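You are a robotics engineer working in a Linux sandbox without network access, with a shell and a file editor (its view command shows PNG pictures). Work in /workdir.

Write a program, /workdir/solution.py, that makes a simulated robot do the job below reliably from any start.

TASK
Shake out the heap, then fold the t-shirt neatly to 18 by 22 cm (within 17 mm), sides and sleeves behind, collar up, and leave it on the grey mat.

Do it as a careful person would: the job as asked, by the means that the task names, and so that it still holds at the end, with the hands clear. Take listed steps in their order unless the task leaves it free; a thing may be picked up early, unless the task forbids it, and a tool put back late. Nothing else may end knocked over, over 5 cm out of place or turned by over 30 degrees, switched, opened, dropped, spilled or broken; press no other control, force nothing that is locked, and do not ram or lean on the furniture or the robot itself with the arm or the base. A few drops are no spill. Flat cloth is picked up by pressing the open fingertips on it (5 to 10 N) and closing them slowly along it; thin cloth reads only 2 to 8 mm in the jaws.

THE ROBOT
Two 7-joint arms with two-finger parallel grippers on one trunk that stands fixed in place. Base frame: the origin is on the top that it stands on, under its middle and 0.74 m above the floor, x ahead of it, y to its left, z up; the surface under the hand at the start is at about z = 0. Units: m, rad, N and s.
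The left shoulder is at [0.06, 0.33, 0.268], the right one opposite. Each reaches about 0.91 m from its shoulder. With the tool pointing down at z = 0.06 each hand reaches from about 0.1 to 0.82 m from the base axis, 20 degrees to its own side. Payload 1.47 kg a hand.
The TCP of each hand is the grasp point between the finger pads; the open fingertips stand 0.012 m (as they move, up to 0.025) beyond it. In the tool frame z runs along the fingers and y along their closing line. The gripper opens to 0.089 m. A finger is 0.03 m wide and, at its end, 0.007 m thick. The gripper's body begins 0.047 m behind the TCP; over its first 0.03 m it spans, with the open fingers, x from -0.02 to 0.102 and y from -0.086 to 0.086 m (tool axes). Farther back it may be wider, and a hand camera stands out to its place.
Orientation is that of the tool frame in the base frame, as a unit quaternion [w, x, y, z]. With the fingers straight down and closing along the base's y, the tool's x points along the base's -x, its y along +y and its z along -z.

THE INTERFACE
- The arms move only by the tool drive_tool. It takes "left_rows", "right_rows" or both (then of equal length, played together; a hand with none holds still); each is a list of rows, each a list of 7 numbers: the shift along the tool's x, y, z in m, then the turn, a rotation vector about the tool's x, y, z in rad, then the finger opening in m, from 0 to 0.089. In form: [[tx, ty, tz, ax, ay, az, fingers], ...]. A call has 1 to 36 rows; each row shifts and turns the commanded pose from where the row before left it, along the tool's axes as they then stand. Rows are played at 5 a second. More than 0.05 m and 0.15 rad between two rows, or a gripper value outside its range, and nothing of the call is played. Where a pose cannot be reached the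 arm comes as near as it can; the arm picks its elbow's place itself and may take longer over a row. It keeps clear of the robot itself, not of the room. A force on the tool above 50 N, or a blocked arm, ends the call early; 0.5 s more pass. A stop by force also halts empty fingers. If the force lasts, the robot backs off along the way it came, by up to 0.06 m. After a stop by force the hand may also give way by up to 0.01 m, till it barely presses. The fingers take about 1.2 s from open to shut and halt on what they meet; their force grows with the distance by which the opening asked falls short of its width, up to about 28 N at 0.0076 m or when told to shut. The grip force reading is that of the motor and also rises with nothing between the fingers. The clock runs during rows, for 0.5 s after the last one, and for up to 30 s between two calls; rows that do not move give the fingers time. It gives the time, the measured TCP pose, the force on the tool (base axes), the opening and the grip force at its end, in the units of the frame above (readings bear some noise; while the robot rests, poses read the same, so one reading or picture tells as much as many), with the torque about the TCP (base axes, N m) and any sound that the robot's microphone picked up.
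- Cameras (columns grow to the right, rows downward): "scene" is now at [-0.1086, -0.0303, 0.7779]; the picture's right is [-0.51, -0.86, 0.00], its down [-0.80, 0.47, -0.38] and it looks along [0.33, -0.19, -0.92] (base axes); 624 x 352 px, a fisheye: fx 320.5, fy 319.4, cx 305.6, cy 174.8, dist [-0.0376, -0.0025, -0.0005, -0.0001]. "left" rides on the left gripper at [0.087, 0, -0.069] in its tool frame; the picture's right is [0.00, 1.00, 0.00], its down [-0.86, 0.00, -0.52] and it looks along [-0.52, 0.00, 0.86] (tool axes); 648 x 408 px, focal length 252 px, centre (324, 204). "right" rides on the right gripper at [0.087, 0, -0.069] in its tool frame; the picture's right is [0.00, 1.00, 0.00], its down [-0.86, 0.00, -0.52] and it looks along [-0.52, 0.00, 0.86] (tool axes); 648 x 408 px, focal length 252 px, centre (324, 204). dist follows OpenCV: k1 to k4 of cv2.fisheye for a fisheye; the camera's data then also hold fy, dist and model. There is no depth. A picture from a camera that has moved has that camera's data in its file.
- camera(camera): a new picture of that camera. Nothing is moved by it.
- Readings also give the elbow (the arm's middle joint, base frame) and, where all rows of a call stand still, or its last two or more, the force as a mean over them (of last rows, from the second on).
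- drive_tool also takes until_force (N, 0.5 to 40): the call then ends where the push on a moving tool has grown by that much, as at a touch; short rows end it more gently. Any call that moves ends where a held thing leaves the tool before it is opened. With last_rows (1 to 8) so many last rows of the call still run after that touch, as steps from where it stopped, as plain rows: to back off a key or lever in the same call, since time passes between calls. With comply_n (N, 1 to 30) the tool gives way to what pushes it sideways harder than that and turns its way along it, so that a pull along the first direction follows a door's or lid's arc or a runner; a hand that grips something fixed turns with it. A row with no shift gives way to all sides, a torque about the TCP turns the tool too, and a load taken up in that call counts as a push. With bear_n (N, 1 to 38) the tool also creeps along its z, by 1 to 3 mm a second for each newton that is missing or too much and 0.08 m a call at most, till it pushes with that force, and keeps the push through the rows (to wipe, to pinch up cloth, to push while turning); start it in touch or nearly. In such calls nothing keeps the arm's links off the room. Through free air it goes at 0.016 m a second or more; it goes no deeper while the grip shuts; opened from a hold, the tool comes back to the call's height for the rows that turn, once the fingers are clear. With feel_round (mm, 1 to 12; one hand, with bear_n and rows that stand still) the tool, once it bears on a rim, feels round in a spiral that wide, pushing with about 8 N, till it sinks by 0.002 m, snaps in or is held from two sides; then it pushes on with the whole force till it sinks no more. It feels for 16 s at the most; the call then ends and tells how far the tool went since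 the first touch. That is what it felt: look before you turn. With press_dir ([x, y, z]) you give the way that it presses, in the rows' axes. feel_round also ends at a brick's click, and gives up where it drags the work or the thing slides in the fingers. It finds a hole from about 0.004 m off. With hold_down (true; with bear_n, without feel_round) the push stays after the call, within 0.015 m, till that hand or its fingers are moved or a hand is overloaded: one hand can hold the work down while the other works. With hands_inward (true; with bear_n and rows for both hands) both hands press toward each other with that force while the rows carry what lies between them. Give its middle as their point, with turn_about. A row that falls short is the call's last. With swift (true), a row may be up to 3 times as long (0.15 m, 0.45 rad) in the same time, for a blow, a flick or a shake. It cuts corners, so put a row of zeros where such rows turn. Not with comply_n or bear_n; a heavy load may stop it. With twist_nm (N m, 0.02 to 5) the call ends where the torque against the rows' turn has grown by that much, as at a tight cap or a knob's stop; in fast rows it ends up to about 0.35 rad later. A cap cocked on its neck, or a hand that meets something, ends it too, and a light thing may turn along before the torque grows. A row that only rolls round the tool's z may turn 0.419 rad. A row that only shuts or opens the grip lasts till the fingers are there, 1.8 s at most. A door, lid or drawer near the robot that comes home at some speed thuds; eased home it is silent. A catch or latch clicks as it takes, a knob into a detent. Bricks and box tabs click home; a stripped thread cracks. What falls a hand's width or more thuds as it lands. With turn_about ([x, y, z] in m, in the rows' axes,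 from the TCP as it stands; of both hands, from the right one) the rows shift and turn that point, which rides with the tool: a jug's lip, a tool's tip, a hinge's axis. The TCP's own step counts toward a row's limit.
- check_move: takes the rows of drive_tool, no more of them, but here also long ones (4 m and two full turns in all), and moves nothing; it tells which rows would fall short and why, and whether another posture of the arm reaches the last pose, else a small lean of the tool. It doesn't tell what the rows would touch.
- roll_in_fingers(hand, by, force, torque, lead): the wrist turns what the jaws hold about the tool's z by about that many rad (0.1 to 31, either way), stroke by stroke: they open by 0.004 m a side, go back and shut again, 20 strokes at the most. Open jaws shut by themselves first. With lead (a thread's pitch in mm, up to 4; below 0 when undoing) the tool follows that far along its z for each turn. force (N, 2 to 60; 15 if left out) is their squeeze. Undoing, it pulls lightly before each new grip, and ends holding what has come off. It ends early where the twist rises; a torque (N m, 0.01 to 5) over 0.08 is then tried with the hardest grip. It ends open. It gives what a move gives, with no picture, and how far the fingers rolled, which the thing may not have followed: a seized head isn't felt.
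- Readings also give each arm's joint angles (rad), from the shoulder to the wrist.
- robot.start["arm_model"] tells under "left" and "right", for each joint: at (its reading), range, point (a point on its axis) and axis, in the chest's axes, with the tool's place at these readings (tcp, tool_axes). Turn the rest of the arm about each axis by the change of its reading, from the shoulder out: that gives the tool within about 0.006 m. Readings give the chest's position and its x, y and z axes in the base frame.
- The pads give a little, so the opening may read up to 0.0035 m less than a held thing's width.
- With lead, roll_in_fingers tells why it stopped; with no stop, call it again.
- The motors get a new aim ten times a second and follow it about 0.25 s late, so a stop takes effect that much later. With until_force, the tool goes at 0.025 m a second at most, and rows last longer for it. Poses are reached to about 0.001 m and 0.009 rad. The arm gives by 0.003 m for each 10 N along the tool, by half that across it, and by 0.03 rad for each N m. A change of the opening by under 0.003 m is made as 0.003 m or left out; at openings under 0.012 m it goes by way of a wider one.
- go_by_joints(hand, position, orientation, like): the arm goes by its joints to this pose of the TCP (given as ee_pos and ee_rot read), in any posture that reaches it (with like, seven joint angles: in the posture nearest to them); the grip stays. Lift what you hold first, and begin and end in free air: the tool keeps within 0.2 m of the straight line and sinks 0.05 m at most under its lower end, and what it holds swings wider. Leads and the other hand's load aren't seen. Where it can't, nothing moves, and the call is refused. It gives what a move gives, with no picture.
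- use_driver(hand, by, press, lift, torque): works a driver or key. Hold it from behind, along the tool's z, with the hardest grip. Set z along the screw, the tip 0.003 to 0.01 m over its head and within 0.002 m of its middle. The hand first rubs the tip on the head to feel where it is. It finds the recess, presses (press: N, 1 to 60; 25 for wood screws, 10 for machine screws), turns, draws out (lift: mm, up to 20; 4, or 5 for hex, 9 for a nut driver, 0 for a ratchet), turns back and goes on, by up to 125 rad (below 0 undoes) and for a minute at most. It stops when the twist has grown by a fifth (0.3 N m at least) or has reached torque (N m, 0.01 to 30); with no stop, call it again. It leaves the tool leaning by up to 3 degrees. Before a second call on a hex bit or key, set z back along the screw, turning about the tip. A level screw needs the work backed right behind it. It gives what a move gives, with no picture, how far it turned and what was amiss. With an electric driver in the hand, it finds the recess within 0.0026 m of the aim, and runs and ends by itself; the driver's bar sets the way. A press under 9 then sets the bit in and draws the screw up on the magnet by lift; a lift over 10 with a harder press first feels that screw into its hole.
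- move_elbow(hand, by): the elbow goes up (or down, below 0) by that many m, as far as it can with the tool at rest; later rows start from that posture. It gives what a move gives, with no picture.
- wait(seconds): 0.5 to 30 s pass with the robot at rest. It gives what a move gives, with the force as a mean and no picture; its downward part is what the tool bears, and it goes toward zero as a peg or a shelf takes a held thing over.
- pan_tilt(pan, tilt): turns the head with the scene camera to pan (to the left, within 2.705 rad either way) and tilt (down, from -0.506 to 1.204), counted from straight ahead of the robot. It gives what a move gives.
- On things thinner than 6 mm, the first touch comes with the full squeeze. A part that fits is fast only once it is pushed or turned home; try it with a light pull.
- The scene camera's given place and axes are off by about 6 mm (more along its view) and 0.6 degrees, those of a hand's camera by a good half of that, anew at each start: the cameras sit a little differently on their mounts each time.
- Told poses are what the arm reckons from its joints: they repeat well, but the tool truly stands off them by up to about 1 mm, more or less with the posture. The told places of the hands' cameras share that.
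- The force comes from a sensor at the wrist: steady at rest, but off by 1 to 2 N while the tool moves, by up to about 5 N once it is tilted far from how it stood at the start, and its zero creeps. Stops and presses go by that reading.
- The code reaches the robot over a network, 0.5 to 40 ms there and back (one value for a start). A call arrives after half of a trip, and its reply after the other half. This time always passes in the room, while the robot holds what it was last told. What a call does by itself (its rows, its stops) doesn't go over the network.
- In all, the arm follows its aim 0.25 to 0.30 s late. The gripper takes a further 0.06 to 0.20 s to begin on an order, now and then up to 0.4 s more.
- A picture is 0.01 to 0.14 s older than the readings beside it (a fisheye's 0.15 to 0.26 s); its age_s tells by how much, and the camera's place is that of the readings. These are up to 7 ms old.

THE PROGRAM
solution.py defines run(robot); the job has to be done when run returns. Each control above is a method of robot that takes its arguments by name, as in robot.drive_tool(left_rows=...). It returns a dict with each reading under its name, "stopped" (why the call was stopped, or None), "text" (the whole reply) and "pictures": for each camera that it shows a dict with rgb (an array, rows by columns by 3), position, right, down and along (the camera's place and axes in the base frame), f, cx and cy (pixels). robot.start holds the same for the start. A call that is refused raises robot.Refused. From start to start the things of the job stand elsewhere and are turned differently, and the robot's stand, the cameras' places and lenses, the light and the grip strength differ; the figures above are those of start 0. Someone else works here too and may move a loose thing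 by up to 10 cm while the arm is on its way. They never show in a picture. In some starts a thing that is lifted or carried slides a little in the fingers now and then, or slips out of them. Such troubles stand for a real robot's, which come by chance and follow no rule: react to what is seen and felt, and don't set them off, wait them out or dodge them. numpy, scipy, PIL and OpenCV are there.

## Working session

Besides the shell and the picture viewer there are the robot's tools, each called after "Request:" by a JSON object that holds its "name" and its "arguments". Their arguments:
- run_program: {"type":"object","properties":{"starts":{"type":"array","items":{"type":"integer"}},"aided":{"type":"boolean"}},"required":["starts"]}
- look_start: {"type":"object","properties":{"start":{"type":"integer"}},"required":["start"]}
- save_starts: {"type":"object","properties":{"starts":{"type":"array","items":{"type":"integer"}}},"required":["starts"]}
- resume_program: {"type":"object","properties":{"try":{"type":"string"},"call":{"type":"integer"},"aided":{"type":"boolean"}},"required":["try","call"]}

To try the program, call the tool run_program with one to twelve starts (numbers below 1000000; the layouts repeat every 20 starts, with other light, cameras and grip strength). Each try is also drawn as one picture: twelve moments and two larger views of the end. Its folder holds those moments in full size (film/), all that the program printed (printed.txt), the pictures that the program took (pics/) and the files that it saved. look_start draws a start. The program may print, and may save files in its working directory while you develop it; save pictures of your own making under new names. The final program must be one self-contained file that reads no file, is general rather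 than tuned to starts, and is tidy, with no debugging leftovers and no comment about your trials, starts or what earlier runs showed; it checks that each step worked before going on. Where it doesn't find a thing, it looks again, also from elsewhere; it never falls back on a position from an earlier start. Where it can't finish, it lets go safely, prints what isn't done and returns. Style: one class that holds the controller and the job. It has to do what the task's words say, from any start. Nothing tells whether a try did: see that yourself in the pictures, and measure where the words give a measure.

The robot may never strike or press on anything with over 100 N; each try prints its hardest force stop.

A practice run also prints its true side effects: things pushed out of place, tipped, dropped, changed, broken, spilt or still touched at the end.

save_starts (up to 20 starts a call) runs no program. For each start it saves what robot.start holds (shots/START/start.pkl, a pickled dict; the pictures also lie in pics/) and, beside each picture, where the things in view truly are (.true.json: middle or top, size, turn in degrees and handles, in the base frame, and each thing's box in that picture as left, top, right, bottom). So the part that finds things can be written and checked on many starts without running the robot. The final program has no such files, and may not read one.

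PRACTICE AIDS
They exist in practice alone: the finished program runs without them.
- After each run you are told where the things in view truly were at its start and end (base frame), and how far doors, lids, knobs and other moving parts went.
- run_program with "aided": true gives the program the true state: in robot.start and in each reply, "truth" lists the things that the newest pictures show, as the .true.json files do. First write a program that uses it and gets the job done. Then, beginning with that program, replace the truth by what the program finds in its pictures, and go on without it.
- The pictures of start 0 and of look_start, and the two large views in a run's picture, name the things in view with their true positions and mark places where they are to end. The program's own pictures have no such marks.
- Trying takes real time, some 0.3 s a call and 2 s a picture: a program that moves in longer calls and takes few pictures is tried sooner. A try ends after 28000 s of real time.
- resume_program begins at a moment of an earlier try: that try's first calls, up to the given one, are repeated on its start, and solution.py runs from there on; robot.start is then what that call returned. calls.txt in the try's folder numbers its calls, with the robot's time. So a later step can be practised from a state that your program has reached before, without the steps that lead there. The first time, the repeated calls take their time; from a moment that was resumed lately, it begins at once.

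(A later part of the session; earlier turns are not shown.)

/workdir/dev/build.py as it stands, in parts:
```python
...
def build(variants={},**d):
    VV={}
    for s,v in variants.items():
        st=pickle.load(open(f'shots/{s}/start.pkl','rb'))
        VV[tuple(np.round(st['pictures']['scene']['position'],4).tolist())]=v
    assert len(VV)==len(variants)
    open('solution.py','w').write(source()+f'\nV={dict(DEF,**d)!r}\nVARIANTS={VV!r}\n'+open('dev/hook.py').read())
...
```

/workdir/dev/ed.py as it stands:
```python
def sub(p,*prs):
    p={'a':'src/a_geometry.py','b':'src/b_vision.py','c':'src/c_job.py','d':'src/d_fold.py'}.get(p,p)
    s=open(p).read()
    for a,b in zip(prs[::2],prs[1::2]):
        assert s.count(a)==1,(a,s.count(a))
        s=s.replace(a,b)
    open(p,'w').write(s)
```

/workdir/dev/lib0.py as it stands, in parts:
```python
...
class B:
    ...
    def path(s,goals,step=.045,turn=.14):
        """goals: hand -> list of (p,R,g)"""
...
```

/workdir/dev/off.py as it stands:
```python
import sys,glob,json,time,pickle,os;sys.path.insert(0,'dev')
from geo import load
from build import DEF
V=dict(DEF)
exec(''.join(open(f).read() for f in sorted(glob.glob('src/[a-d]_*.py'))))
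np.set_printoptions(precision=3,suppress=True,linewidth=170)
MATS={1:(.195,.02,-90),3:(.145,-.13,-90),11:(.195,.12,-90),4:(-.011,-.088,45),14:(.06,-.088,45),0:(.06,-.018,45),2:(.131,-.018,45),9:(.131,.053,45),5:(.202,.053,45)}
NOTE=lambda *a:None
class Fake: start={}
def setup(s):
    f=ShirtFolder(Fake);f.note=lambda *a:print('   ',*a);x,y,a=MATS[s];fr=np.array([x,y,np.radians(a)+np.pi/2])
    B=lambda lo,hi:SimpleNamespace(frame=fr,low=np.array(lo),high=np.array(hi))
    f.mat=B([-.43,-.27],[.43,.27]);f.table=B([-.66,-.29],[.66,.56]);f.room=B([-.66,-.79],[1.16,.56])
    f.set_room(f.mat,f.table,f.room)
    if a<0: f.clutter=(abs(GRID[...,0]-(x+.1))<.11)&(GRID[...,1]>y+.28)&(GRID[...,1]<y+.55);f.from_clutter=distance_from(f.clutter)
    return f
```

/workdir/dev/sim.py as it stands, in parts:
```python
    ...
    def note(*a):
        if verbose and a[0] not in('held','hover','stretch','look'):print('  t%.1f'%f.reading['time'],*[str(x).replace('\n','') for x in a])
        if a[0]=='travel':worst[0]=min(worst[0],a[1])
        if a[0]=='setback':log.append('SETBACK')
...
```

```bash
cd /workdir && cat src/d_fold.py; cat dev/build.py dev/hook.py dev/ed.py
```

```text
    # ------------------------------------------------------------ folding

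    def fold_margin(self, frames, fold):
        """The clearance for a fold of a shirt at these frames; for the last fold also its margin on the mat."""
        margin = self.grip_margin([place_poses(frames, path) for path in usual_paths(fold)])
        if fold == HALF:
            margin = np.minimum(margin, inside(self.mat, place(frames, PACKAGE)).min(-1) - 0.012)
        return margin

    def prospect(self, frames, folds):
        """How good these frames are for the folds still to be made: best for all of them, else for the next one."""
        margins = [self.fold_margin(frames, fold) for fold in FOLDS if fold not in folds]
        ground = self.ground(place(frames, outline(folds))).min(-1) + 0.02
        every = overall(*margins, ground)
        first = np.minimum(np.max(margins[:-1] or margins, 0), ground)
        return np.where(every > 0.003, every, np.minimum(first, 0.02) + 0.1 * every - 0.02)

    def carry(self, paths, onward, step=0.03):
        """Pinches the cloth at the first poses of the paths, takes it through the others and lets it go."""
        plan, margin = self.best_grip(paths)
        self.note('carry', {hand: path[[0, -1]] for hand, path in plan.items()}, margin)
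        if margin < -0.012:
            return False
        shifts = self.pinch({hand: path[0] for hand, path in plan.items()})
        self.snap('pinched', *plan)
        self.move({hand: path[1:] + np.r_[shifts[hand], 0, 0, 0, 0] for hand, path in plan.items()}, step)
        self.check_held(plan)
        self.snap('carried', *plan)
        try:
            self.release(plan, onward)
        except Setback:
            self.let_go()
        return True

    def fold_side(self, side):
        """Folds one side with its sleeve onto the back."""
        shirt, frame = self.shirt, self.frame
        line = side_edge(shirt, frame, -side) + side * (WIDTH + V['wider']) if self.folds else side * (WIDTH + V['wider']) / 2
        cells = local(frame, shirt.cells)
        sleeve = cells[cells[:, 1] > 0.2]
        cuff = sleeve[side * sleeve[:, 0] > (side * sleeve[:, 0]).max() - 0.018].mean(0)
        hem = edge_from(shirt, frame, (0, hem_edge(shirt, frame) + V['hem_along']), [side, 0]) - [side * V['inset'], 0]
        self.note('side', side, line, cuff, hem)
        paths = side_paths(side, line, [cuff, hem], 9)
        return self.carry([place_poses(frame, path) for path in paths], turned(frame, [[-side, 0]])[0])

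    def fold_in_half(self):
        """Folds the shoulders over onto the hem."""
        shirt, frame = self.shirt, self.frame
        middle = (side_edge(shirt, frame, LEFT) + side_edge(shirt, frame, RIGHT)) / 2
        points = [(across, top_edge(shirt, frame, across) - V['top_in']) for across in middle + V['top_x'] * np.array([1, -1])]
        self.note('half', np.array(points), hem_edge(shirt, frame))
        paths = half_paths(points, hem_edge(shirt, frame), 13)
        return self.carry([place_poses(frame, path) for path in paths], -unit(frame[2]), V['top_step'])

    def drag(self):
        """Pulls the partly folded shirt by one of its edges to where the next folds can be made."""
        shirt, frame = self.shirt, self.frame
        corners = [side * (0.068 if side in self.folds else 0.135) for side in (RIGHT, LEFT)]
        edges = [([(across, 0.1) for across in corners], [0, -1]), ([(across, 0.33) for across in corners], [0, 1])]
        edges += [([(0, 0.05), (0, 0.36)], [side, 0]) for side in self.folds]
        options = []
        for starts, outward in edges:
            points = [edge_from(shirt, frame, start, outward) - V['drag_in'] * np.array(outward) for start in starts]
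            direction = heading(turned(frame, [outward])[0])
            length, veer, turn = self.random.uniform([0.02, -1, -1], [0.2, 1, 1], (900 if outward[0] else 300, 3)).T
            veer, turn = (0.6 * veer, turn) if outward[0] else (0.3 * veer, 0.4 * turn)
            part = np.array([0, 0.1, 0.55, 1])[:, None, None]
            middles = np.r_[place(frame, [[0, 0.21]])[0], frame[2]] + part * length[:, None] * np.c_[unit(direction + veer), 3.5 * turn]
            frames = framed(np.swapaxes(middles, 0, 1), (0, -0.21), 0)
            poses = place_poses(frames, [[*point, TOUCH, heading(np.array(outward)), 0, 0] for point in points])
            poses[:, 1:, :, 2] += V['drag_up']
            worth = self.prospect(frames[:, -1], self.folds) - 0.03 * length - 0.001 * (abs(veer) + abs(turn))
            worth += insisting(self.grip_margin([poses[:, :, 0], poses[:, :, 1]]) + 0.005)
            best = np.argmax(worth)
            options.append((worth[best], frames[best, -1], [poses[best, :, 0], poses[best, :, 1]], direction))
        self.note('drags', [(round(option[0], 3), option[1]) for option in options])
        worth, goal, paths, direction = max(options, key=lambda option: option[0])
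        if worth < -0.03 or not self.carry(paths, (0, 0), 0.015):
            return False
        self.frame = goal
        return True

    def fold_on(self):
        """Makes the next fold, or room for it, and tells whether it could."""
        sides = [side for side in (RIGHT, LEFT) if side not in self.folds]
        margins = {fold: self.fold_margin(self.frame, fold) for fold in sides or [HALF]}
        fold = max(margins, key=margins.get)
        self.note('margins', {fold: round(float(self.fold_margin(self.frame, fold)), 3) for fold in FOLDS})
        if margins[fold] > -0.01 and (self.fold_side(fold) if sides else self.fold_in_half()):
            self.folds.append(fold)
        elif not (self.folds and self.drag()):
            return False
        self.expected = place(self.frame, [[0, LENGTH / 2 if HALF in self.folds else 0.21]])[0]
        return True

    def faults(self, shirt):
        """What keeps the folded shirt from being as asked."""
        box = cv2.minAreaRect(np.float32(shirt.edge))
        width, length = sorted(box[1])
        self.note('final', width, length, shirt.area / (width * length), len(shirt.print), inside(self.mat, shirt.edge).min())
        self.snap('final')
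        checks = {f"it measures {100 * width:.1f} by {100 * length:.1f} cm":
                  max(abs(width - WIDTH), abs(length - LENGTH)) < TOLERANCE - 0.004,
                  "its layers lie askew": shirt.area > 0.88 * width * length,
                  "its front isn't up": len(shirt.print) > 200,
                  "it isn't wholly on the mat": inside(self.mat, shirt.edge).min() > 0}
        return [fault for fault, passed in checks.items() if not passed]

    # ------------------------------------------------------------ the job

    def set_room(self, mat, table, room):
        """Takes note of the surroundings, and of how far each elbow may swing back for each bearing of its hand."""
        self.mat, self.table, self.room = mat, table, room
        back, out = np.arange(0.01, 0.145, 0.01)[:, None, None], unit(BEARINGS)
        for hand in HANDS:
            self.elbow_room[hand] = 0.01 * (elbow_margin(room, SHOULDER[hand] - back * out, out) > 0.03).sum(0)

    def get_ready(self):
        """Brings the arms to rest and maps the table."""
        for hand in sorted(HANDS, key=lambda hand: -norm(self.position(hand)[:2] - REST["left"][:2] * [1, 0])):
            self.straighten(hand)
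        views = self.survey()
        self.set_room(*map_table(views))
        for view in views:
            view.seen &= inside(self.table, GRID) > 0
        heap = max(filter(None, map(find_shirt, views)), key=lambda shirt: shirt.area, default=None)
        self.expected = heap and heap.middle
        view = self.look_down(MIDDLE, height=0.0)
        self.note_clutter(view, find_shirt(view))
        self.note('map', self.mat, self.table, self.room, self.expected)

    def in_a_row(self, name):
        """How often the shirt has just been hung in this way."""
        return len(list(itertools.takewhile(name.__eq__, reversed(self.hangs))))

    def lies_flat(self, shirt, frame):
        """Whether an open shirt lies smooth, with its collar and sleeves spread."""
        collars, sleeves = np.transpose([spread(shirt, frame, side) for side in (RIGHT, LEFT)])
        self.note('spread', collars, sleeves, top_edge(shirt, frame, 0) - hem_edge(shirt, frame))
        reach = max(V['sleeve'] - V['ease'] * self.hangs.count("shoulders"), 0.2)
        return misfit(shirt, frame, pattern()) < V['flat'] and collars.min() > V['collar'] and sleeves.min() > reach

    def spread_out(self, shirt):
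        """Starts to fold a shirt that lies open and face down, and else shakes it out once more."""
        face_up = len(shirt.print) > 60
        frame, part = locate(shirt, face_up)
        face_up |= part == "hem"    # the yoke is then folded over and may hide the print
        self.frame = frame
        if part == "all" and not face_up and self.setbacks < 3 and self.lies_flat(shirt, frame) and self.fold_on():
            return
        lay = None
        if self.setbacks < 2 and (len(self.hangs) < 10 or "tip" in self.hangs[-10:]):
            if part and not face_up and self.in_a_row("shoulders") < V['relays']:
                lay = self.by_shoulders(shirt, frame)
            if self.in_a_row("diagonal" if part else "ends") < 2:
                lay = lay or self.by_ends(shirt, frame, face_up)
        lay = lay or self.by_tip(shirt, frame, face_up)
        if not lay:
            raise Setback("the hands can't get at the shirt")
        self.shake_out(lay)

    def next_step(self):
        """Does what the shirt's present state calls for, and tells whether the job is done."""
        shirt = self.look()
        if HALF in self.folds:
            faults = self.faults(shirt)
            if not faults and V['once']:
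                return True
            print("Folding anew:", "; ".join(faults))
        elif self.folds and self.setbacks < 3:
            self.frame, error = fit_pattern(shirt, pattern(self.folds), self.frame[2] + np.arange(-0.5, 0.6, 0.1))
            self.note('refit', self.frame, error, [side_edge(shirt, self.frame, side) for side in self.folds])
            if error < V['folded'] and self.fold_on():
                return False
        if self.folds:
            self.folds, self.hangs = [], []
        self.spread_out(shirt)
        return False

    def run(self):
        for _ in range(V['rounds']):
            try:
                if self.table is None:
                    self.get_ready()
                if self.next_step():
                    self.travel({})
                    return
                self.setbacks = 0
            except Setback as setback:
                print("Starting over:", setback)
                self.note('setback', setback)
                self.setbacks += 1
                self.let_go()
        self.let_go()
        print("Not done: the shirt isn't folded as asked.")


def run(robot):
    ShirtFolder(robot).run()
import glob,pickle,numpy as np,sys
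DEF=dict(short=.025,side_drop=.02,rise=.85,span=.035,parts=(1,1,.75,.5,.25,0,0),let=.018,stroke=.025,lost=.01,
 inset=.008,hem_along=.03,top_in=.012,top_short=-.038,top_rise=.5,top_step=.048,top_drop=.008,wider=.0,x_min=0.,ease=.006,drag_in=.005,drag_up=.004,
 rough=.008,flat=.0065,collar=.008,sleeve=.228,yoke=.0042,top_x=.078,settle=1.,sh_width=.30,relays=3,folded=.006,once=True,rounds=40,limit=400,snaps=True)
def source(): return ''.join(open(f).read() for f in sorted(glob.glob('src/[a-d]_*.py')))
def build(variants={},**d):
    VV={}
    for s,v in variants.items():
        st=pickle.load(open(f'shots/{s}/start.pkl','rb'))
        VV[tuple(np.round(st['pictures']['scene']['position'],4).tolist())]=v
    assert len(VV)==len(variants)
    open('solution.py','w').write(source()+f'\nV={dict(DEF,**d)!r}\nVARIANTS={VV!r}\n'+open('dev/hook.py').read())
if __name__=='__main__': build()


# ---- dev hook
import time as _time
np.set_printoptions(precision=3, suppress=True, linewidth=250)
_log = []; _trace = []
def _note(self, *a):
    line = 't%.1f r%.0f p%d ' % (self.reading['time'], _time.time() - _t0, self.pics) + ' '.join(
        ('%.4f' % x if isinstance(x, float) else str(x).replace('\n', '')) for x in a)
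    if a[0] == 'look' and self.truth:
        line += ' TRUTH ' + str(self.truth)
    _log.append(line)
    open('log.txt', 'w').write('\n'.join(_log) + '\n')
def _snap(self, name, *hands):
    if V['snaps']:
        for camera in hands or ['scene']:
            self.call('camera', camera=camera)
        self.note('snap', name)
_call = ShirtFolder.call
def _call2(self, control, **k):
    if self.reading['time'] > V['limit']:
        self.note('LIMIT'); raise SystemExit
    try:
        r = _call(self, control, **k)
    finally:
        R = self.reading
        if control != 'camera':
            _trace.append('t%.1f %s n%d ' % (R['time'], control, len(k.get('left_rows') or k.get('right_rows') or [])) + ' | '.join(
                '%s %s el %s q %s f %s' % (h[0], np.array(R[h + '_ee_pos']), np.array(R[h + '_elbow']), np.round(R[h + '_joint angles'], 2), np.array(R[h + '_ft_force']))
                for h in HANDS if h + '_rows' in k or k.get('hand') == h) + ' :: ' + ' '.join(x for x in R.get('text', '').split('\n') if not x.startswith(('left_', 'right_', 'time', 'chest', 'head')))[:400])
            open('trace.txt', 'w').write('\n'.join(_trace) + '\n')
    self.pics += len(r.get('pictures') or {})
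    for t in r.get('truth') or []:
        if 'shirt' in t['name']:
            self.truth = {k: v for k, v in t.items() if k not in ('name', 'box')}
    return r
ShirtFolder.note, ShirtFolder.snap, ShirtFolder.call, ShirtFolder.pics, ShirtFolder.truth = _note, _snap, _call2, 0, None
_t0 = _time.time()
def run(robot):
    key = tuple(np.round(robot.start['pictures']['scene']['position'], 4).tolist()) if robot.start.get('pictures') else None
    V.update(VARIANTS.get(key, {}))
    job = ShirtFolder(robot)
    globals()['NOTE'] = job.note
    job.note('V', VARIANTS.get(key))
    try:
        job.run()
    except SystemExit:
        pass
    except Exception:
        import traceback
        job.note('EXC', traceback.format_exc()); print('EXC')
    job.note('end')
    print(_log[-2][:80] if len(_log) > 1 else '', _log[-1])
def sub(p,*prs):
    p={'a':'src/a_geometry.py','b':'src/b_vision.py','c':'src/c_job.py','d':'src/d_fold.py'}.get(p,p)
    s=open(p).read()
    for a,b in zip(prs[::2],prs[1::2]):
        assert s.count(a)==1,(a,s.count(a))
        s=s.replace(a,b)
    open(p,'w').write(s)
```

```bash
cd /workdir && cp -r src dev/src_v4 && python3 - <<'E'
import sys; sys.path.insert(0,'dev')
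from ed import sub
sub('b', """        NOTE('floor', axis, side, dark[beyond].sum() / (known[beyond].sum() + 300), known[beyond].sum())
        floor = dark[beyond].sum() > 0.35 *""", """        floor = dark[beyond].sum() > 0.14 *""")
sub('d', """        box = cv2.minAreaRect(np.float32(shirt.edge))
        width, length = sorted(box[1])
        self.note('final', width, length, shirt.area / (width * length),""", """        sides = np.sort(cv2.minAreaRect(np.float32(shirt.edge))[1])
        width, length = sides - 0.004    # the rounded rim shows beyond the cloth's middle layer
        self.note('final', *sides, shirt.area / sides.prod(),""",
"shirt.area > 0.88 * width * length", "shirt.area > 0.9 * sides.prod()")
from build import build
build({}, limit=700)
E
python3 -c "import ast;ast.parse(open('/workdir/solution.py').read())"; cat dev/seq.py; cat dev/y2.py
```

```text
import sys,re,glob,numpy as np
for d in sorted(glob.glob(f'runs/{sys.argv[1]}_start*'),key=lambda d:int(d.split('start')[1])):
    out=[];up=''
    for l in open(d+'/log.txt'):
        p=l.split()
        if len(p)<4:continue
        k=p[3];t=float(p[0][1:]) if p[0][0]=='t' and p[0][1].isdigit() else 0
        if k=='whole':err=float(p[-2]);out.append('[%d%s%s'%(t,'U' if p[-1]=='True' else '',' w%.0f'%(err*1e4) if err<.009 else ''))
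        elif k=='yoke':out[-1]+=' y%.0f'%(float(p[-1])*1e4)
        elif k=='spread':v=[float(x) for x in re.findall(r'-?\d+\.\d*',l.split('spread')[1])];out[-1]+=' c%.0f,%.0f s%.0f,%.0f'%tuple(1000*np.array(v[:4]))
        elif k in('tip','ends','diagonal','shoulders'):out[-1]+=']' if out[-1][0]=='[' else '';out.append(k[:2]+'%d'%np.degrees((float(re.findall(r'-?\d+\.\d*',l.split('}')[1])[2])+np.pi*(1+(k=='shoulders')))%(2*np.pi)-np.pi))
        elif k=='miss':out.append('miss'+p[4][2])
        elif k=='hem':out[-1]+=' H' if float(p[-1])<.0045 else ''
        elif k=='side':out.append('SIDE'+p[4])
        elif k=='half':out.append('HALF')
        elif k=='drags':out.append('DRAG')
        elif k=='refit':out.append('r%.0f'%(1e4*float(re.search(r'\] ([\d.]+)',l)[1])))
        elif k=='final':out.append('FINAL(%d: %s)'%(t,' '.join(p[4:])))
        elif k=='setback':out.append('!(%s)'%' '.join(p[4:])[:45])
        elif k=='EXC':out.append('EXC')
    print(d.split('start')[1],':',' '.join(out))
import sys;B=sys.argv[1:];sys.argv=sys.argv[:1]
exec(open('dev/lk.py').read().split("if __name__")[0])
def looks(B,kinds):
  for r in sum([sorted(glob.glob('runs/'+b.replace('_','_start'))) for b in B],[]):
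    L=open(r+'/log.txt').read().split('\n');F=sorted(f for f in glob.glob(r+'/pics/*.png') if '/000_' not in f);last=''
    for i,l in enumerate(L):
        w=l.split()
        if len(w)>3 and w[3] in('tip','ends','diagonal','shoulders','setback','side','half','drags'):last=w[3]
        m=re.match(r't(\S+) r\d+ p(\d+) look \[(.*?)\] (\S+) (\d+)',l)
        if m and last in kinds:yield r[5:].replace('start',''),float(m[1]),load(F[int(m[2])-1]),l
def sheet(ims,cols):
    while len(ims)%cols:ims.append(ims[0]*0)
    cv2.imwrite('pics/s.png',np.vstack([np.hstack(ims[j:j+cols]) for j in range(0,len(ims),cols)]));print(len(ims))
if __name__=='__main__':
  ims=[];res=float(B[1]);H=.3
  for r,t,p,l in looks(B[3:],B[2].split(',')):
    s=find_shirt(from_above(p,.089));c=s.middle;im=crop(p,c,H,res);px=lambda q:np.int32((c+H-q)/res)[...,::-1]
    fits=[fit_pattern(s,P) for P in YOKES+[YOKE,HEM]];k=np.argmin([f[1] for f in fits[:2]]);fr=fits[k][0]
    for q in px(place(fr,YOKES[k][::2,:2])):cv2.circle(im,tuple(q.tolist()),1,(255,0,0),-1)
    for q in px(place(fr,SHOULDERS)):cv2.circle(im,tuple(q.tolist()),4,(0,0,255),1)
    cv2.putText(im,'%s t%d s%.0f y%.0f h%.0f a%.0f'%(r[1:],t,1e4*fits[k][1],1e4*fits[2][1],1e4*fits[3][1],1e3*s.area),(3,14),0,.42,(0,255,0),1);ims.append(im[:int(len(im)*.9)])
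  sheet(ims,int(B[0]))
```

Request:
{"name": "run_program", "arguments": {"starts": [100,101,102,103,104,105,106,107,108,109,111,114]}}

```text
start 100: the program ran to its end; ended at 364 s after 201 calls; force stops 0; side effects: none; picture: runs/029_start100/film.png
truly, at the start (base frame, m): yellow t-shirt middle [0.405, 0.359, 0.032], its own corners (two of the hem, then the upper outer ends) [[0.363, 0.291, 0.001], [0.399, 0.355, 0.001], [0.514, 0.34, 0.001], [0.311, 0.359, 0.001]], the middle of its top edge [0.473, 0.413, 0.005], 20% lying open
truly, at the end (base frame, m): grey mat top [0.06, -0.018, 0.0], turned 45.0 degrees; yellow t-shirt middle [0.284, 0.032, 0.012], its own corners (two of the hem, then the upper outer ends) [[0.225, -0.033, 0.009], [0.189, 0.007, 0.011], [0.282, -0.007, 0.009], [0.233, 0.037, 0.012]], the middle of its top edge [0.19, -0.03, 0.015], 27% lying open
t358.4 r3012 p55 travel 0.1423 0.0180 t363.8 r3018 p55 end

start 101: the program ran to its end; ended at 702 s after 330 calls; force stops 0; side effects: tee is still touched; picture: runs/029_start101/film.png
truly, at the start (base frame, m): grey mat top [0.195, 0.02, 0.0], turned -90.0 degrees; yellow t-shirt middle [0.336, -0.485, 0.032], its own corners (two of the hem, then the upper outer ends) [[0.345, -0.406, 0.001], [0.339, -0.479, 0.001], [0.228, -0.513, 0.001], [0.421, -0.446, 0.001]], the middle of its top edge [0.296, -0.562, 0.005], 20% lying open
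truly, at the end (base frame, m): grey mat top [0.195, 0.02, 0.0], turned -90.0 degrees; yellow t-shirt middle [0.439, -0.087, 0.281], its own corners (two of the hem, then the upper outer ends) [[0.421, 0.153, 0.409], [0.406, -0.057, 0.186], [0.445, -0.295, 0.404], [0.449, 0.024, 0.098]], the middle of its top edge [0.399, -0.177, 0.224], 19% lying open
t702.1 r5922 p54 LIMIT t702.1 r5922 p54 end

start 102: the program ran to its end; ended at 700 s after 347 calls; force stops 0; side effects: none; picture: runs/029_start102/film.png
truly, at the start (base frame, m): grey mat top [0.131, -0.018, 0.0], turned 45.0 degrees; yellow t-shirt middle [0.364, 0.407, 0.032], its own corners (two of the hem, then the upper outer ends) [[0.307, 0.352, 0.001], [0.357, 0.404, 0.001], [0.465, 0.36, 0.001], [0.273, 0.431, 0.001]], the middle of its top edge [0.444, 0.441, 0.005], 21% lying open
truly, at the end (base frame, m): grey mat top [0.131, -0.018, 0.0], turned 45.0 degrees; yellow t-shirt middle [0.382, 0.049, 0.011], its own corners (two of the hem, then the upper outer ends) [[0.19, -0.076, 0.002], [0.347, -0.034, 0.034], [0.615, 0.118, 0.02], [0.171, 0.065, 0.008]], the middle of its top edge [0.402, 0.054, 0.021], 45% lying open
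Folding anew: its layers lie askew
Starting over: stopped in row 5 (right hand): the held thing left the tool; the commanded pose is now the measured one
t700.2 r5377 p75 LIMIT t700.2 r5377 p75 end

start 103: the program ran to its end; ended at 518 s after 251 calls; force stops 0; side effects: none; picture: runs/029_start103/film.png
truly, at the start (base frame, m): grey mat top [0.145, -0.13, 0.0], turned -90.0 degrees; yellow t-shirt middle [0.197, -0.62, 0.032], its own corners (two of the hem, then the upper outer ends) [[0.181, -0.542, 0.001], [0.198, -0.613, 0.001], [0.103, -0.68, 0.001], [0.265, -0.556, 0.001]], the middle of its top edge [0.183, -0.706, 0.005], 21% lying open; tea towel middle [0.246, 0.283, 0.017], its own corners [[0.284, 0.411, 0.001], [0.256, 0.318, 0.001], [0.136, 0.191, 0.001], [0.349, 0.227, 0.001]], 30% lying open
truly, at the end (base frame, m): grey mat top [0.145, -0.13, 0.0], turned -90.0 degrees; yellow t-shirt middle [0.253, -0.034, 0.012], its own corners (two of the hem, then the upper outer ends) [[0.162, -0.038, 0.015], [0.172, 0.007, 0.015], [0.24, -0.084, 0.013], [0.23, 0.014, 0.009]], the middle of its top edge [0.141, -0.007, 0.007], 26% lying open; tea towel middle [0.246, 0.283, 0.017], its own corners [[0.284, 0.411, 0.001], [0.256, 0.318, 0.001], [0.136, 0.191, 0.001], [0.349, 0.227, 0.001]], 30% lying open
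t514.0 r4128 p59 travel 0.0438 0.0180 t517.8 r4133 p59 end

start 104: the program ran to its end; ended at 702 s after 365 calls; force stops 0; side effects: none; picture: runs/029_start104/film.png
truly, at the start (base frame, m): grey mat top [-0.011, -0.088, 0.0], turned 45.0 degrees; yellow t-shirt middle [0.323, 0.336, 0.032], its own corners (two of the hem, then the upper outer ends) [[0.264, 0.284, 0.001], [0.317, 0.334, 0.001], [0.422, 0.285, 0.001], [0.234, 0.364, 0.001]], the middle of its top edge [0.405, 0.367, 0.005], 21% lying open
truly, at the end (base frame, m): grey mat top [-0.011, -0.088, 0.0], turned 45.0 degrees; yellow t-shirt middle [0.308, 0.193, 0.005], its own corners (two of the hem, then the upper outer ends) [[0.165, -0.054, 0.01], [0.354, 0.148, 0.005], [0.272, 0.474, 0.005], [0.482, 0.036, 0.007]], the middle of its top edge [0.446, 0.293, 0.002], 71% lying open
Folding anew: it measures 18.5 by 20.7 cm
t702.1 r5775 p75 LIMIT t702.1 r5775 p75 end

start 105: the program ran to its end; ended at 710 s after 340 calls; force stops 0; side effects: none; picture: runs/029_start105/film.png
truly, at the start (base frame, m): grey mat top [0.202, 0.053, 0.0], turned 45.0 degrees; yellow t-shirt middle [0.478, 0.517, 0.032], its own corners (two of the hem, then the upper outer ends) [[0.407, 0.482, 0.001], [0.471, 0.517, 0.001], [0.56, 0.442, 0.001], [0.4, 0.568, 0.001]], the middle of its top edge [0.565, 0.525, 0.005], 20% lying open
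truly, at the end (base frame, m): grey mat top [0.202, 0.053, 0.0], turned 45.0 degrees; yellow t-shirt middle [0.287, 0.152, 0.007], its own corners (two of the hem, then the upper outer ends) [[0.383, 0.186, 0.009], [0.295, 0.409, 0.012], [0.462, 0.198, 0.006], [0.187, -0.042, 0.007]], the middle of its top edge [0.33, -0.017, 0.006], 55% lying open
Starting over: stopped in row 1 (left hand): the arm was blocked (forearm on something outside); the commanded pose is now the measured one
Starting over: stopped in row 6 (left hand): the arm was blocked (forearm on something outside); the commanded pose is now the measured one
While letting go: a wrist can't follow the way
While letting go: a wrist can't follow the way
Starting over: stopped in row 6 (left hand): the arm was blocked (forearm on something outside); the commanded pose is now the measured one
While letting go: a wrist can't follow the way
While letting go: a wrist can't follow the way
t709.8 r5419 p58 LIMIT t709.8 r5419 p58 end

start 106: the program ran to its end; ended at 700 s after 339 calls; force stops 0; side effects: tee is still touched; picture: runs/029_start106/film.png
truly, at the start (base frame, m): grey mat top [0.195, -0.08, 0.0], turned -90.0 degrees; yellow t-shirt middle [0.308, -0.606, 0.032], its own corners (two of the hem, then the upper outer ends) [[0.29, -0.528, 0.001], [0.309, -0.599, 0.001], [0.216, -0.668, 0.001], [0.375, -0.54, 0.001]], the middle of its top edge [0.296, -0.692, 0.005], 20% lying open
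truly, at the end (base frame, m): grey mat top [0.195, -0.08, 0.0], turned -90.0 degrees; yellow t-shirt middle [0.412, -0.121, 0.009], its own corners (two of the hem, then the upper outer ends) [[0.186, -0.088, 0.029], [0.214, -0.015, 0.014], [0.48, -0.193, 0.008], [0.529, -0.134, 0.03]], the middle of its top edge [0.601, -0.177, 0.002], 50% lying open; tea towel middle [0.296, 0.333, 0.017], its own corners [[0.334, 0.461, 0.001], [0.306, 0.368, 0.001], [0.186, 0.241, 0.001], [0.399, 0.277, 0.001]], 30% lying open
Starting over: stopped in row 4 (right hand): the held thing left the tool; the commanded pose is now the measured one
Folding anew: it measures 18.6 by 19.5 cm
t700.1 r5363 p79 LIMIT t700.1 r5363 p79 end

start 107: the program ran to its end; ended at 340 s after 171 calls; force stops 0; side effects: none; picture: runs/029_start107/film.png
truly, at the start (base frame, m): grey mat top [0.195, 0.02, 0.0], turned -90.0 degrees; yellow t-shirt middle [0.333, -0.463, 0.032], its own corners (two of the hem, then the upper outer ends) [[0.347, -0.384, 0.001], [0.337, -0.457, 0.001], [0.224, -0.485, 0.001], [0.42, -0.429, 0.001]], the middle of its top edge [0.289, -0.538, 0.005], 21% lying open
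truly, at the end (base frame, m): grey mat top [0.195, 0.02, 0.0], turned -90.0 degrees; yellow t-shirt middle [0.28, 0.017, 0.013], its own corners (two of the hem, then the upper outer ends) [[0.198, -0.03, 0.008], [0.191, 0.027, 0.014], [0.268, -0.019, 0.012], [0.25, 0.061, 0.018]], the middle of its top edge [0.174, -0.009, 0.002], 27% lying open; tea towel middle [0.296, 0.433, 0.017], its own corners [[0.334, 0.561, 0.001], [0.306, 0.468, 0.001], [0.186, 0.341, 0.001], [0.399, 0.377, 0.001]], 30% lying open
t336.4 r3070 p44 travel 0.1580 0.0180 t340.2 r3075 p44 end

start 108: the program ran to its end; ended at 702 s after 341 calls; force stops 0; side effects: tee is still touched; picture: runs/029_start108/film.png
truly, at the start (base frame, m): grey mat top [0.195, 0.02, 0.0], turned -90.0 degrees; yellow t-shirt middle [0.24, -0.442, 0.032], its own corners (two of the hem, then the upper outer ends) [[0.223, -0.364, 0.001], [0.241, -0.435, 0.001], [0.147, -0.502, 0.001], [0.308, -0.377, 0.001]], the middle of its top edge [0.227, -0.528, 0.005], 20% lying open
truly, at the end (base frame, m): grey mat top [0.195, 0.02, 0.0], turned -90.0 degrees; yellow t-shirt middle [0.331, -0.017, 0.33], its own corners (two of the hem, then the upper outer ends) [[0.337, 0.014, 0.207], [0.34, -0.074, 0.101], [0.265, 0.032, 0.182], [0.359, 0.019, 0.525]], the middle of its top edge [0.285, -0.023, 0.43], 13% lying open; tea towel middle [0.295, 0.433, 0.017], its own corners [[0.334, 0.561, 0.001], [0.306, 0.468, 0.001], [0.186, 0.341, 0.001], [0.399, 0.377, 0.001]], 30% lying open
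Folding anew: it measures 18.0 by 20.4 cm
Starting over: stopped in row 4 (right hand): the held thing left the tool; the commanded pose is now the measured one
Starting over: stopped in row 4 (right hand): the held thing left the tool; the commanded pose is now the measured one
Starting over: stopped in row 14 (left hand): the held thing left the tool; the commanded pose is now the measured one
t702.2 r5372 p72 LIMIT t702.2 r5372 p72 end

start 109: the program ran to its end; ended at 701 s after 334 calls; force stops 0; side effects: tee is still touched; picture: runs/029_start109/film.png
truly, at the start (base frame, m): grey mat top [0.131, 0.053, 0.0], turned 45.0 degrees; yellow t-shirt middle [0.37, 0.47, 0.032], its own corners (two of the hem, then the upper outer ends) [[0.324, 0.405, 0.001], [0.364, 0.466, 0.001], [0.478, 0.444, 0.001], [0.277, 0.476, 0.001]], the middle of its top edge [0.442, 0.52, 0.005], 21% lying open
truly, at the end (base frame, m): grey mat top [0.131, 0.053, 0.0], turned 45.0 degrees; yellow t-shirt middle [0.287, 0.166, 0.335], its own corners (two of the hem, then the upper outer ends) [[0.387, 0.039, 0.116], [0.159, 0.229, 0.114], [0.104, 0.252, 0.425], [0.387, 0.03, 0.419]], the middle of its top edge [0.304, 0.191, 0.469], 15% lying open
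Folding anew: it measures 17.9 by 20.2 cm
t701.0 r5371 p70 LIMIT t701.0 r5371 p70 end

start 111: the program ran to its end; ended at 705 s after 337 calls; force stops 0; side effects: tee is still touched; picture: runs/029_start111/film.png
truly, at the start (base frame, m): grey mat top [0.195, 0.12, 0.0], turned -90.0 degrees; yellow t-shirt middle [0.312, -0.377, 0.032], its own corners (two of the hem, then the upper outer ends) [[0.32, -0.298, 0.001], [0.315, -0.371, 0.001], [0.205, -0.407, 0.001], [0.396, -0.336, 0.001]], the middle of its top edge [0.273, -0.455, 0.005], 21% lying open
truly, at the end (base frame, m): grey mat top [0.195, 0.12, 0.0], turned -90.0 degrees; yellow t-shirt middle [0.435, 0.048, 0.004], its own corners (two of the hem, then the upper outer ends) [[0.25, -0.147, 0.012], [0.19, 0.15, 0.01], [0.473, 0.283, 0.023], [0.535, -0.1, 0.022]], the middle of its top edge [0.617, 0.087, 0.008], 91% lying open; tea towel middle [0.295, 0.533, 0.017], its own corners [[0.334, 0.661, 0.001], [0.306, 0.568, 0.001], [0.186, 0.441, 0.001], [0.399, 0.477, 0.001]], 30% lying open
Folding anew: it measures 18.7 by 20.6 cm
t704.9 r5791 p71 LIMIT t704.9 r5791 p71 end

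start 114: the program ran to its end; ended at 702 s after 349 calls; force stops 0; side effects: tee is still touched; picture: runs/029_start114/film.png
truly, at the start (base frame, m): grey mat top [0.06, -0.088, 0.0], turned 45.0 degrees; yellow t-shirt middle [0.303, 0.33, 0.032], its own corners (two of the hem, then the upper outer ends) [[0.28, 0.254, 0.001], [0.299, 0.324, 0.001], [0.414, 0.339, 0.001], [0.212, 0.306, 0.001]], the middle of its top edge [0.356, 0.399, 0.005], 20% lying open
truly, at the end (base frame, m): grey mat top [0.06, -0.088, 0.0], turned 45.0 degrees; yellow t-shirt middle [0.353, 0.123, 0.336], its own corners (two of the hem, then the upper outer ends) [[0.418, 0.179, 0.202], [0.423, 0.393, 0.411], [0.387, 0.071, 0.298], [0.298, -0.094, 0.403]], the middle of its top edge [0.283, -0.004, 0.249], 22% lying open
Folding anew: it measures 18.4 by 20.0 cm
t702.1 r5682 p71 LIMIT t702.1 r5682 p71 end
```

```bash
cd /workdir && python3 dev/seq.py 029; grep -c leant runs/029_*/trace.txt; N=20 python3 dev/el2.py 029
```

```text
100 : [20 y83] ti-138 [50 y63] en-5 [95U w87 H] di1 [132 w82 y26] sh52 [193 w15 c22,21 s216,245] sh51 [249 w34 c21,20 s251,246 SIDE1 r27 DRAG r32 SIDE-1 r27 DRAG r36 HALF FINAL(358: 0.1917 0.2192 0.9103 723 0.0360)
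101 : [22 y84] ti30 [55 y51] en3 [93U y61] en3 [127U w84 y31] ti31 [159U y71] en0 [198U y52] ti-153 [228U y72] en1 [272U y64] en2 [312U y67] ti-140 [345U y60] en3 missl [390U y52] ti31 [417U y58] en3 [467U y59] en4 [511U y47] ti27 [544U y47] ti-61 [573U y52] en4 [607 H] di3 [647 y36] sh-12 [684U y68] en3
102 : [20 y85] ti-142 [47 y66] en-14 [85 y51] en-13 [126 y35] sh44 [186 w29 c24,20 s246,248 SIDE1 r31 DRAG r26 SIDE-1 r38 HALF FINAL(277: 0.1806 0.2198 0.8839 901 0.0712) [277U y72] ti-153 [310 y40] en-12 [349 w83 y36] di-14 [387 y67] en-12 [424 w89 y70] en-11 [456 y71] ti-152 [484 y66] en-14 [528U y40] ti44 [559 y71] en-13 [598 w89 y28] sh44 !(stopped in row 5 (right hand): the held thing) [643 y91] ti-152 [674 y45] ti-152
103 : [25 y83] ti52 [58U y46] en5 [101 H] di5 [141 w89 y23] sh-19 [193U H] ti94 [221U y50] en5 [263U w84 y68] en5 [297 y39] sh-5 [342 w57 c17,24 s241,210] sh-20 [394 w56 c18,17 s232,250 SIDE-1 r45 SIDE1 DRAG r26 SIDE1 r30 HALF FINAL(514: 0.1836 0.2162 0.9332 944 0.0540)
104 : [21 y84] ti-145 [48U y46] en-10 [86U H] di-10 [119 w88 y26] sh52 [176 w23 c17,25 s221,207] di-10 [210 y16] sh45 [271 w31 c22,20 s244,247 SIDE1 r32 DRAG r30 SIDE-1 r30 HALF missr FINAL(368: 0.1890 0.2105 0.9220 752 0.0570) [368U y77] ti-146 [398U y64] ti39 [424U y58] en-10 [461 w88 H] di-10 [493 y21] sh45 [550U y58] di-10 [585 w87 H] di-9 [621U y23] ti51 [652 y51] en-10 [686 y29] sh45
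105 : [20 y83] ti-146 [50 y65] en-15 [84U H] di-14 [118 w84 y22] sh37 [188 w40 c18,23 s242,242 SIDE1 r43 SIDE-1 !(stopped in row 1 (left hand): the arm was blo) r43 SIDE-1 !(stopped in row 6 (left hand): the arm was blo) r43 SIDE-1 !(stopped in row 6 (left hand): the arm was blo) [256 w76 H] ti-143 [290U y46] en-13 [327U y51] ti-153 [367U y65] en-48 [405U y67] en-13 [445U y65] ti-152 [473U y51] en-14 [510U y55] ti43 [540U y53] en-12 [582U y62] en-14 [625U y67] ti-135 [660 y52] en-13 [696 y37] sh38
106 : [24 y84] ti27 [59 y57] en15 [108U y51] ti30 [140 y60] en15 [188 y39] sh-15 [234 w72 c14,12 s202,229] sh-19 [274 w70 c21,-5 s214,216] sh-19 [315 w51 c26,10 s234,231 SIDE-1 r48 SIDE1 r38 HALF !(stopped in row 4 (right hand): the held thing) r53 HALF FINAL(419: 0.1903 0.1990 0.9109 644 0.0781) [419U y77] ti-139 [449 y67] en12 [491U y69] en16 [530 y33] sh-15 [575 w50 c32,7 s227,258] sh-19 [617 w41 c24,18 s237,202] sh-19 [662 w40 c21,11 s236,237 SIDE-1 r27 SIDE1
107 : [20 y84] ti30 [52 y43] en3 [95 H] di3 [134 y30] sh8 [171 y69] en2 [211 y22] sh9 [251 w39 c16,22 s244,239 SIDE1 r28 SIDE-1 r21 HALF FINAL(336: 0.1850 0.2156 0.9231 844 0.0660)
108 : [21 y85] ti29 [47 y37] en3 [87 H] di3 [119 y29] sh10 [158 y42] en0 [195 y15] sh9 [233 w29 c17,17 s243,219 SIDE1 r27 SIDE-1 r42 HALF FINAL(315: 0.1839 0.2084 0.9379 822 0.0840) [315U y77] ti31 !(stopped in row 4 (right hand): the held thing) [345U y77] ti29 [373U y79] ti31 !(stopped in row 4 (right hand): the held thing) [403U y82] ti-141 [428 y62] ti30 [463 y54] en3 [503 y57] en1 [545 y45] ti-141 [573 y47] en2 [616 y52] en3 [653 y25] sh10 !(stopped in row 14 (left hand): the held thing) [683 y89] ti31
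109 : [20 y82] ti55 [56U y64] en-8 [90U w85 y33] ti50 [127 y59] en-10 [166 y33] sh51 [225 w34 c21,15 s240,222] sh51 [285 w42 c23,17 s235,248 SIDE1 r35 DRAG r30 SIDE-1 r35 HALF FINAL(383: 0.1833 0.2056 0.9496 901 0.0613) [383U y78] ti51 [410 y41] ti41 [442 y39] en-8 [484U y23] ti51 [522 y66] en-7 [556 y42] sh51 [618 w68 c7,24 s230,238] sh51 [674 w51 c7,14 s205,244] sh51
111 : [20 y84] ti28 [47 y44] ti-152 [78 y50] en-1 [123U w75] di-1 [157 y31] sh9 [198 w31 c20,17 s223,253 SIDE1 r25 SIDE-1 r25 HALF FINAL(284: 0.1913 0.2098 0.9171 816 0.0860) [284U y79] ti-140 [319 y66] ti30 [352 y57] ti29 [380 y47] en-1 [427U y51] en-2 [461 y63] ti-138 [488U y67] en-2 [527U w88 y21] ti-28 [554U y60] en-1 [598 y49] en-2 [636 y38] sh-9 [672 w31 c18,23 s214,245] sh11
114 : [21 y87] ti-147 [46 y39] en-13 [86 w85 H] di-14 [121 y31] sh38 [190 w62 H] di-14 [226 w81 y23] sh44 [286U w22] ti-142 [315 y58] en-13 [358 w85 y20] sh39 [425 w17 c18,21 s248,200] sh44 [485 w15 c18,20 s216,207 SIDE1 r25 DRAG r24 SIDE-1 r26 HALF FINAL(588: 0.1882 0.2037 0.9489 855 0.0825) [588U y78] ti-146 [622 y53] ti-149 [647 y61] en-13 [688 y60] en-14
runs/029_start100/trace.txt:0
runs/029_start101/trace.txt:0
runs/029_start102/trace.txt:0
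runs/029_start103/trace.txt:0
runs/029_start104/trace.txt:0
runs/029_start105/trace.txt:6
runs/029_start106/trace.txt:0
runs/029_start107/trace.txt:0
runs/029_start108/trace.txt:0
runs/029_start109/trace.txt:0
runs/029_start111/trace.txt:0
runs/029_start114/trace.txt:0
d 0.083 dir  124 l 029_start105 t245.3 drive_tool out -0.056 aside 0.180 [0.384 0.395 0.221] [ 0.86 -0.79 -0.87  2.47 -0.6   1.3   0.65] BLOCK
d 0.094 dir  124 l 029_start105 t232.7 drive_tool out -0.062 aside 0.162 [0.385 0.395 0.223] [ 0.79 -0.74 -0.82  2.48 -0.55  1.26  0.58] BLOCK
d 0.105 dir  117 l 029_start105 t210.5 drive_tool out -0.120 aside 0.118 [0.322 0.415 0.165] [ 0.29 -0.74 -0.59  2.76 -0.43  1.07  0.56] 
d 0.105 dir  117 l 029_start105 t210.5 go_by_joints out -0.120 aside 0.118 [0.322 0.415 0.165] [ 0.29 -0.74 -0.59  2.76 -0.43  1.07  0.56] 
d 0.105 dir  116 l 029_start105 t214.0 drive_tool out -0.131 aside 0.112 [0.321 0.418 0.193] [ 0.23 -0.77 -0.5   2.71 -0.38  1.15  0.53] 
d 0.105 dir  116 l 029_start105 t214.0 go_by_joints out -0.131 aside 0.112 [0.321 0.418 0.193] [ 0.23 -0.77 -0.5   2.71 -0.38  1.15  0.53] 
d 0.114 dir  116 l 029_start105 t212.1 drive_tool out -0.120 aside 0.108 [0.32  0.418 0.164] [ 0.24 -0.72 -0.55  2.76 -0.4   1.06  0.53] BLOCK
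d 0.114 dir  116 l 029_start105 t213.0 drive_tool out -0.120 aside 0.108 [0.32  0.418 0.164] [ 0.24 -0.72 -0.55  2.76 -0.4   1.06  0.53] 
d 0.114 dir  116 l 029_start105 t213.0 go_by_joints out -0.120 aside 0.108 [0.32  0.418 0.164] [ 0.24 -0.72 -0.55  2.76 -0.4   1.06  0.53] 
d 0.125 dir  176 l 029_start105 t177.1 drive_tool out -0.137 aside 0.024 [0.173 0.232 0.288] [ 0.85 -0.66 -0.1   2.43 -0.03  1.92 -0.16] 
d 0.127 dir -172 l 029_start105 t176.2 go_by_joints out -0.138 aside -0.005 [0.149 0.214 0.319] [ 0.88 -0.66  0.02  2.35  0.01  2.01 -0.04] 
d 0.129 dir  116 l 029_start102 t383.3 drive_tool out -0.136 aside 0.084 [0.292 0.411 0.119] [ 0.07 -0.72 -0.46  2.93 -0.38  0.92  1.28] 
d 0.130 dir  165 l 029_start105 t177.9 drive_tool out -0.125 aside 0.049 [0.197 0.251 0.256] [ 0.8  -0.64 -0.23  2.5  -0.07  1.82 -0.29] 
d 0.131 dir -180 l 029_start114 t178.0 drive_tool out -0.134 aside 0.022 [0.168 0.222 0.288] [ 0.91 -0.65 -0.1   2.43 -0.02  1.91 -0.02] 
d 0.132 dir -169 l 029_start114 t177.2 go_by_joints out -0.134 aside -0.006 [0.144 0.204 0.32 ] [ 0.95 -0.64  0.03  2.33  0.    2.    0.11] 
d 0.132 dir  179 l 029_start114 t413.4 drive_tool out -0.132 aside 0.023 [0.171 0.221 0.288] [ 0.91 -0.64 -0.1   2.42 -0.03  1.91 -0.02] 
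d 0.134 dir  169 l 029_start114 t178.9 drive_tool out -0.123 aside 0.046 [0.192 0.242 0.256] [ 0.86 -0.63 -0.22  2.5  -0.06  1.82 -0.13] 
d 0.137 dir  169 l 029_start114 t414.3 drive_tool out -0.121 aside 0.045 [0.195 0.239 0.256] [ 0.86 -0.62 -0.22  2.49 -0.06  1.81 -0.15] 
d 0.137 dir -169 l 029_start114 t412.6 go_by_joints out -0.129 aside -0.004 [0.148 0.201 0.32 ] [ 0.95 -0.63  0.02  2.32  0.01  2.    0.1 ] 
d 0.140 dir  169 l 029_start114 t180.0 go_by_joints out -0.127 aside -0.003 [0.192 0.241 0.256] [ 0.58 -0.62  0.01  2.5   0.    1.81 -0.27] 
```

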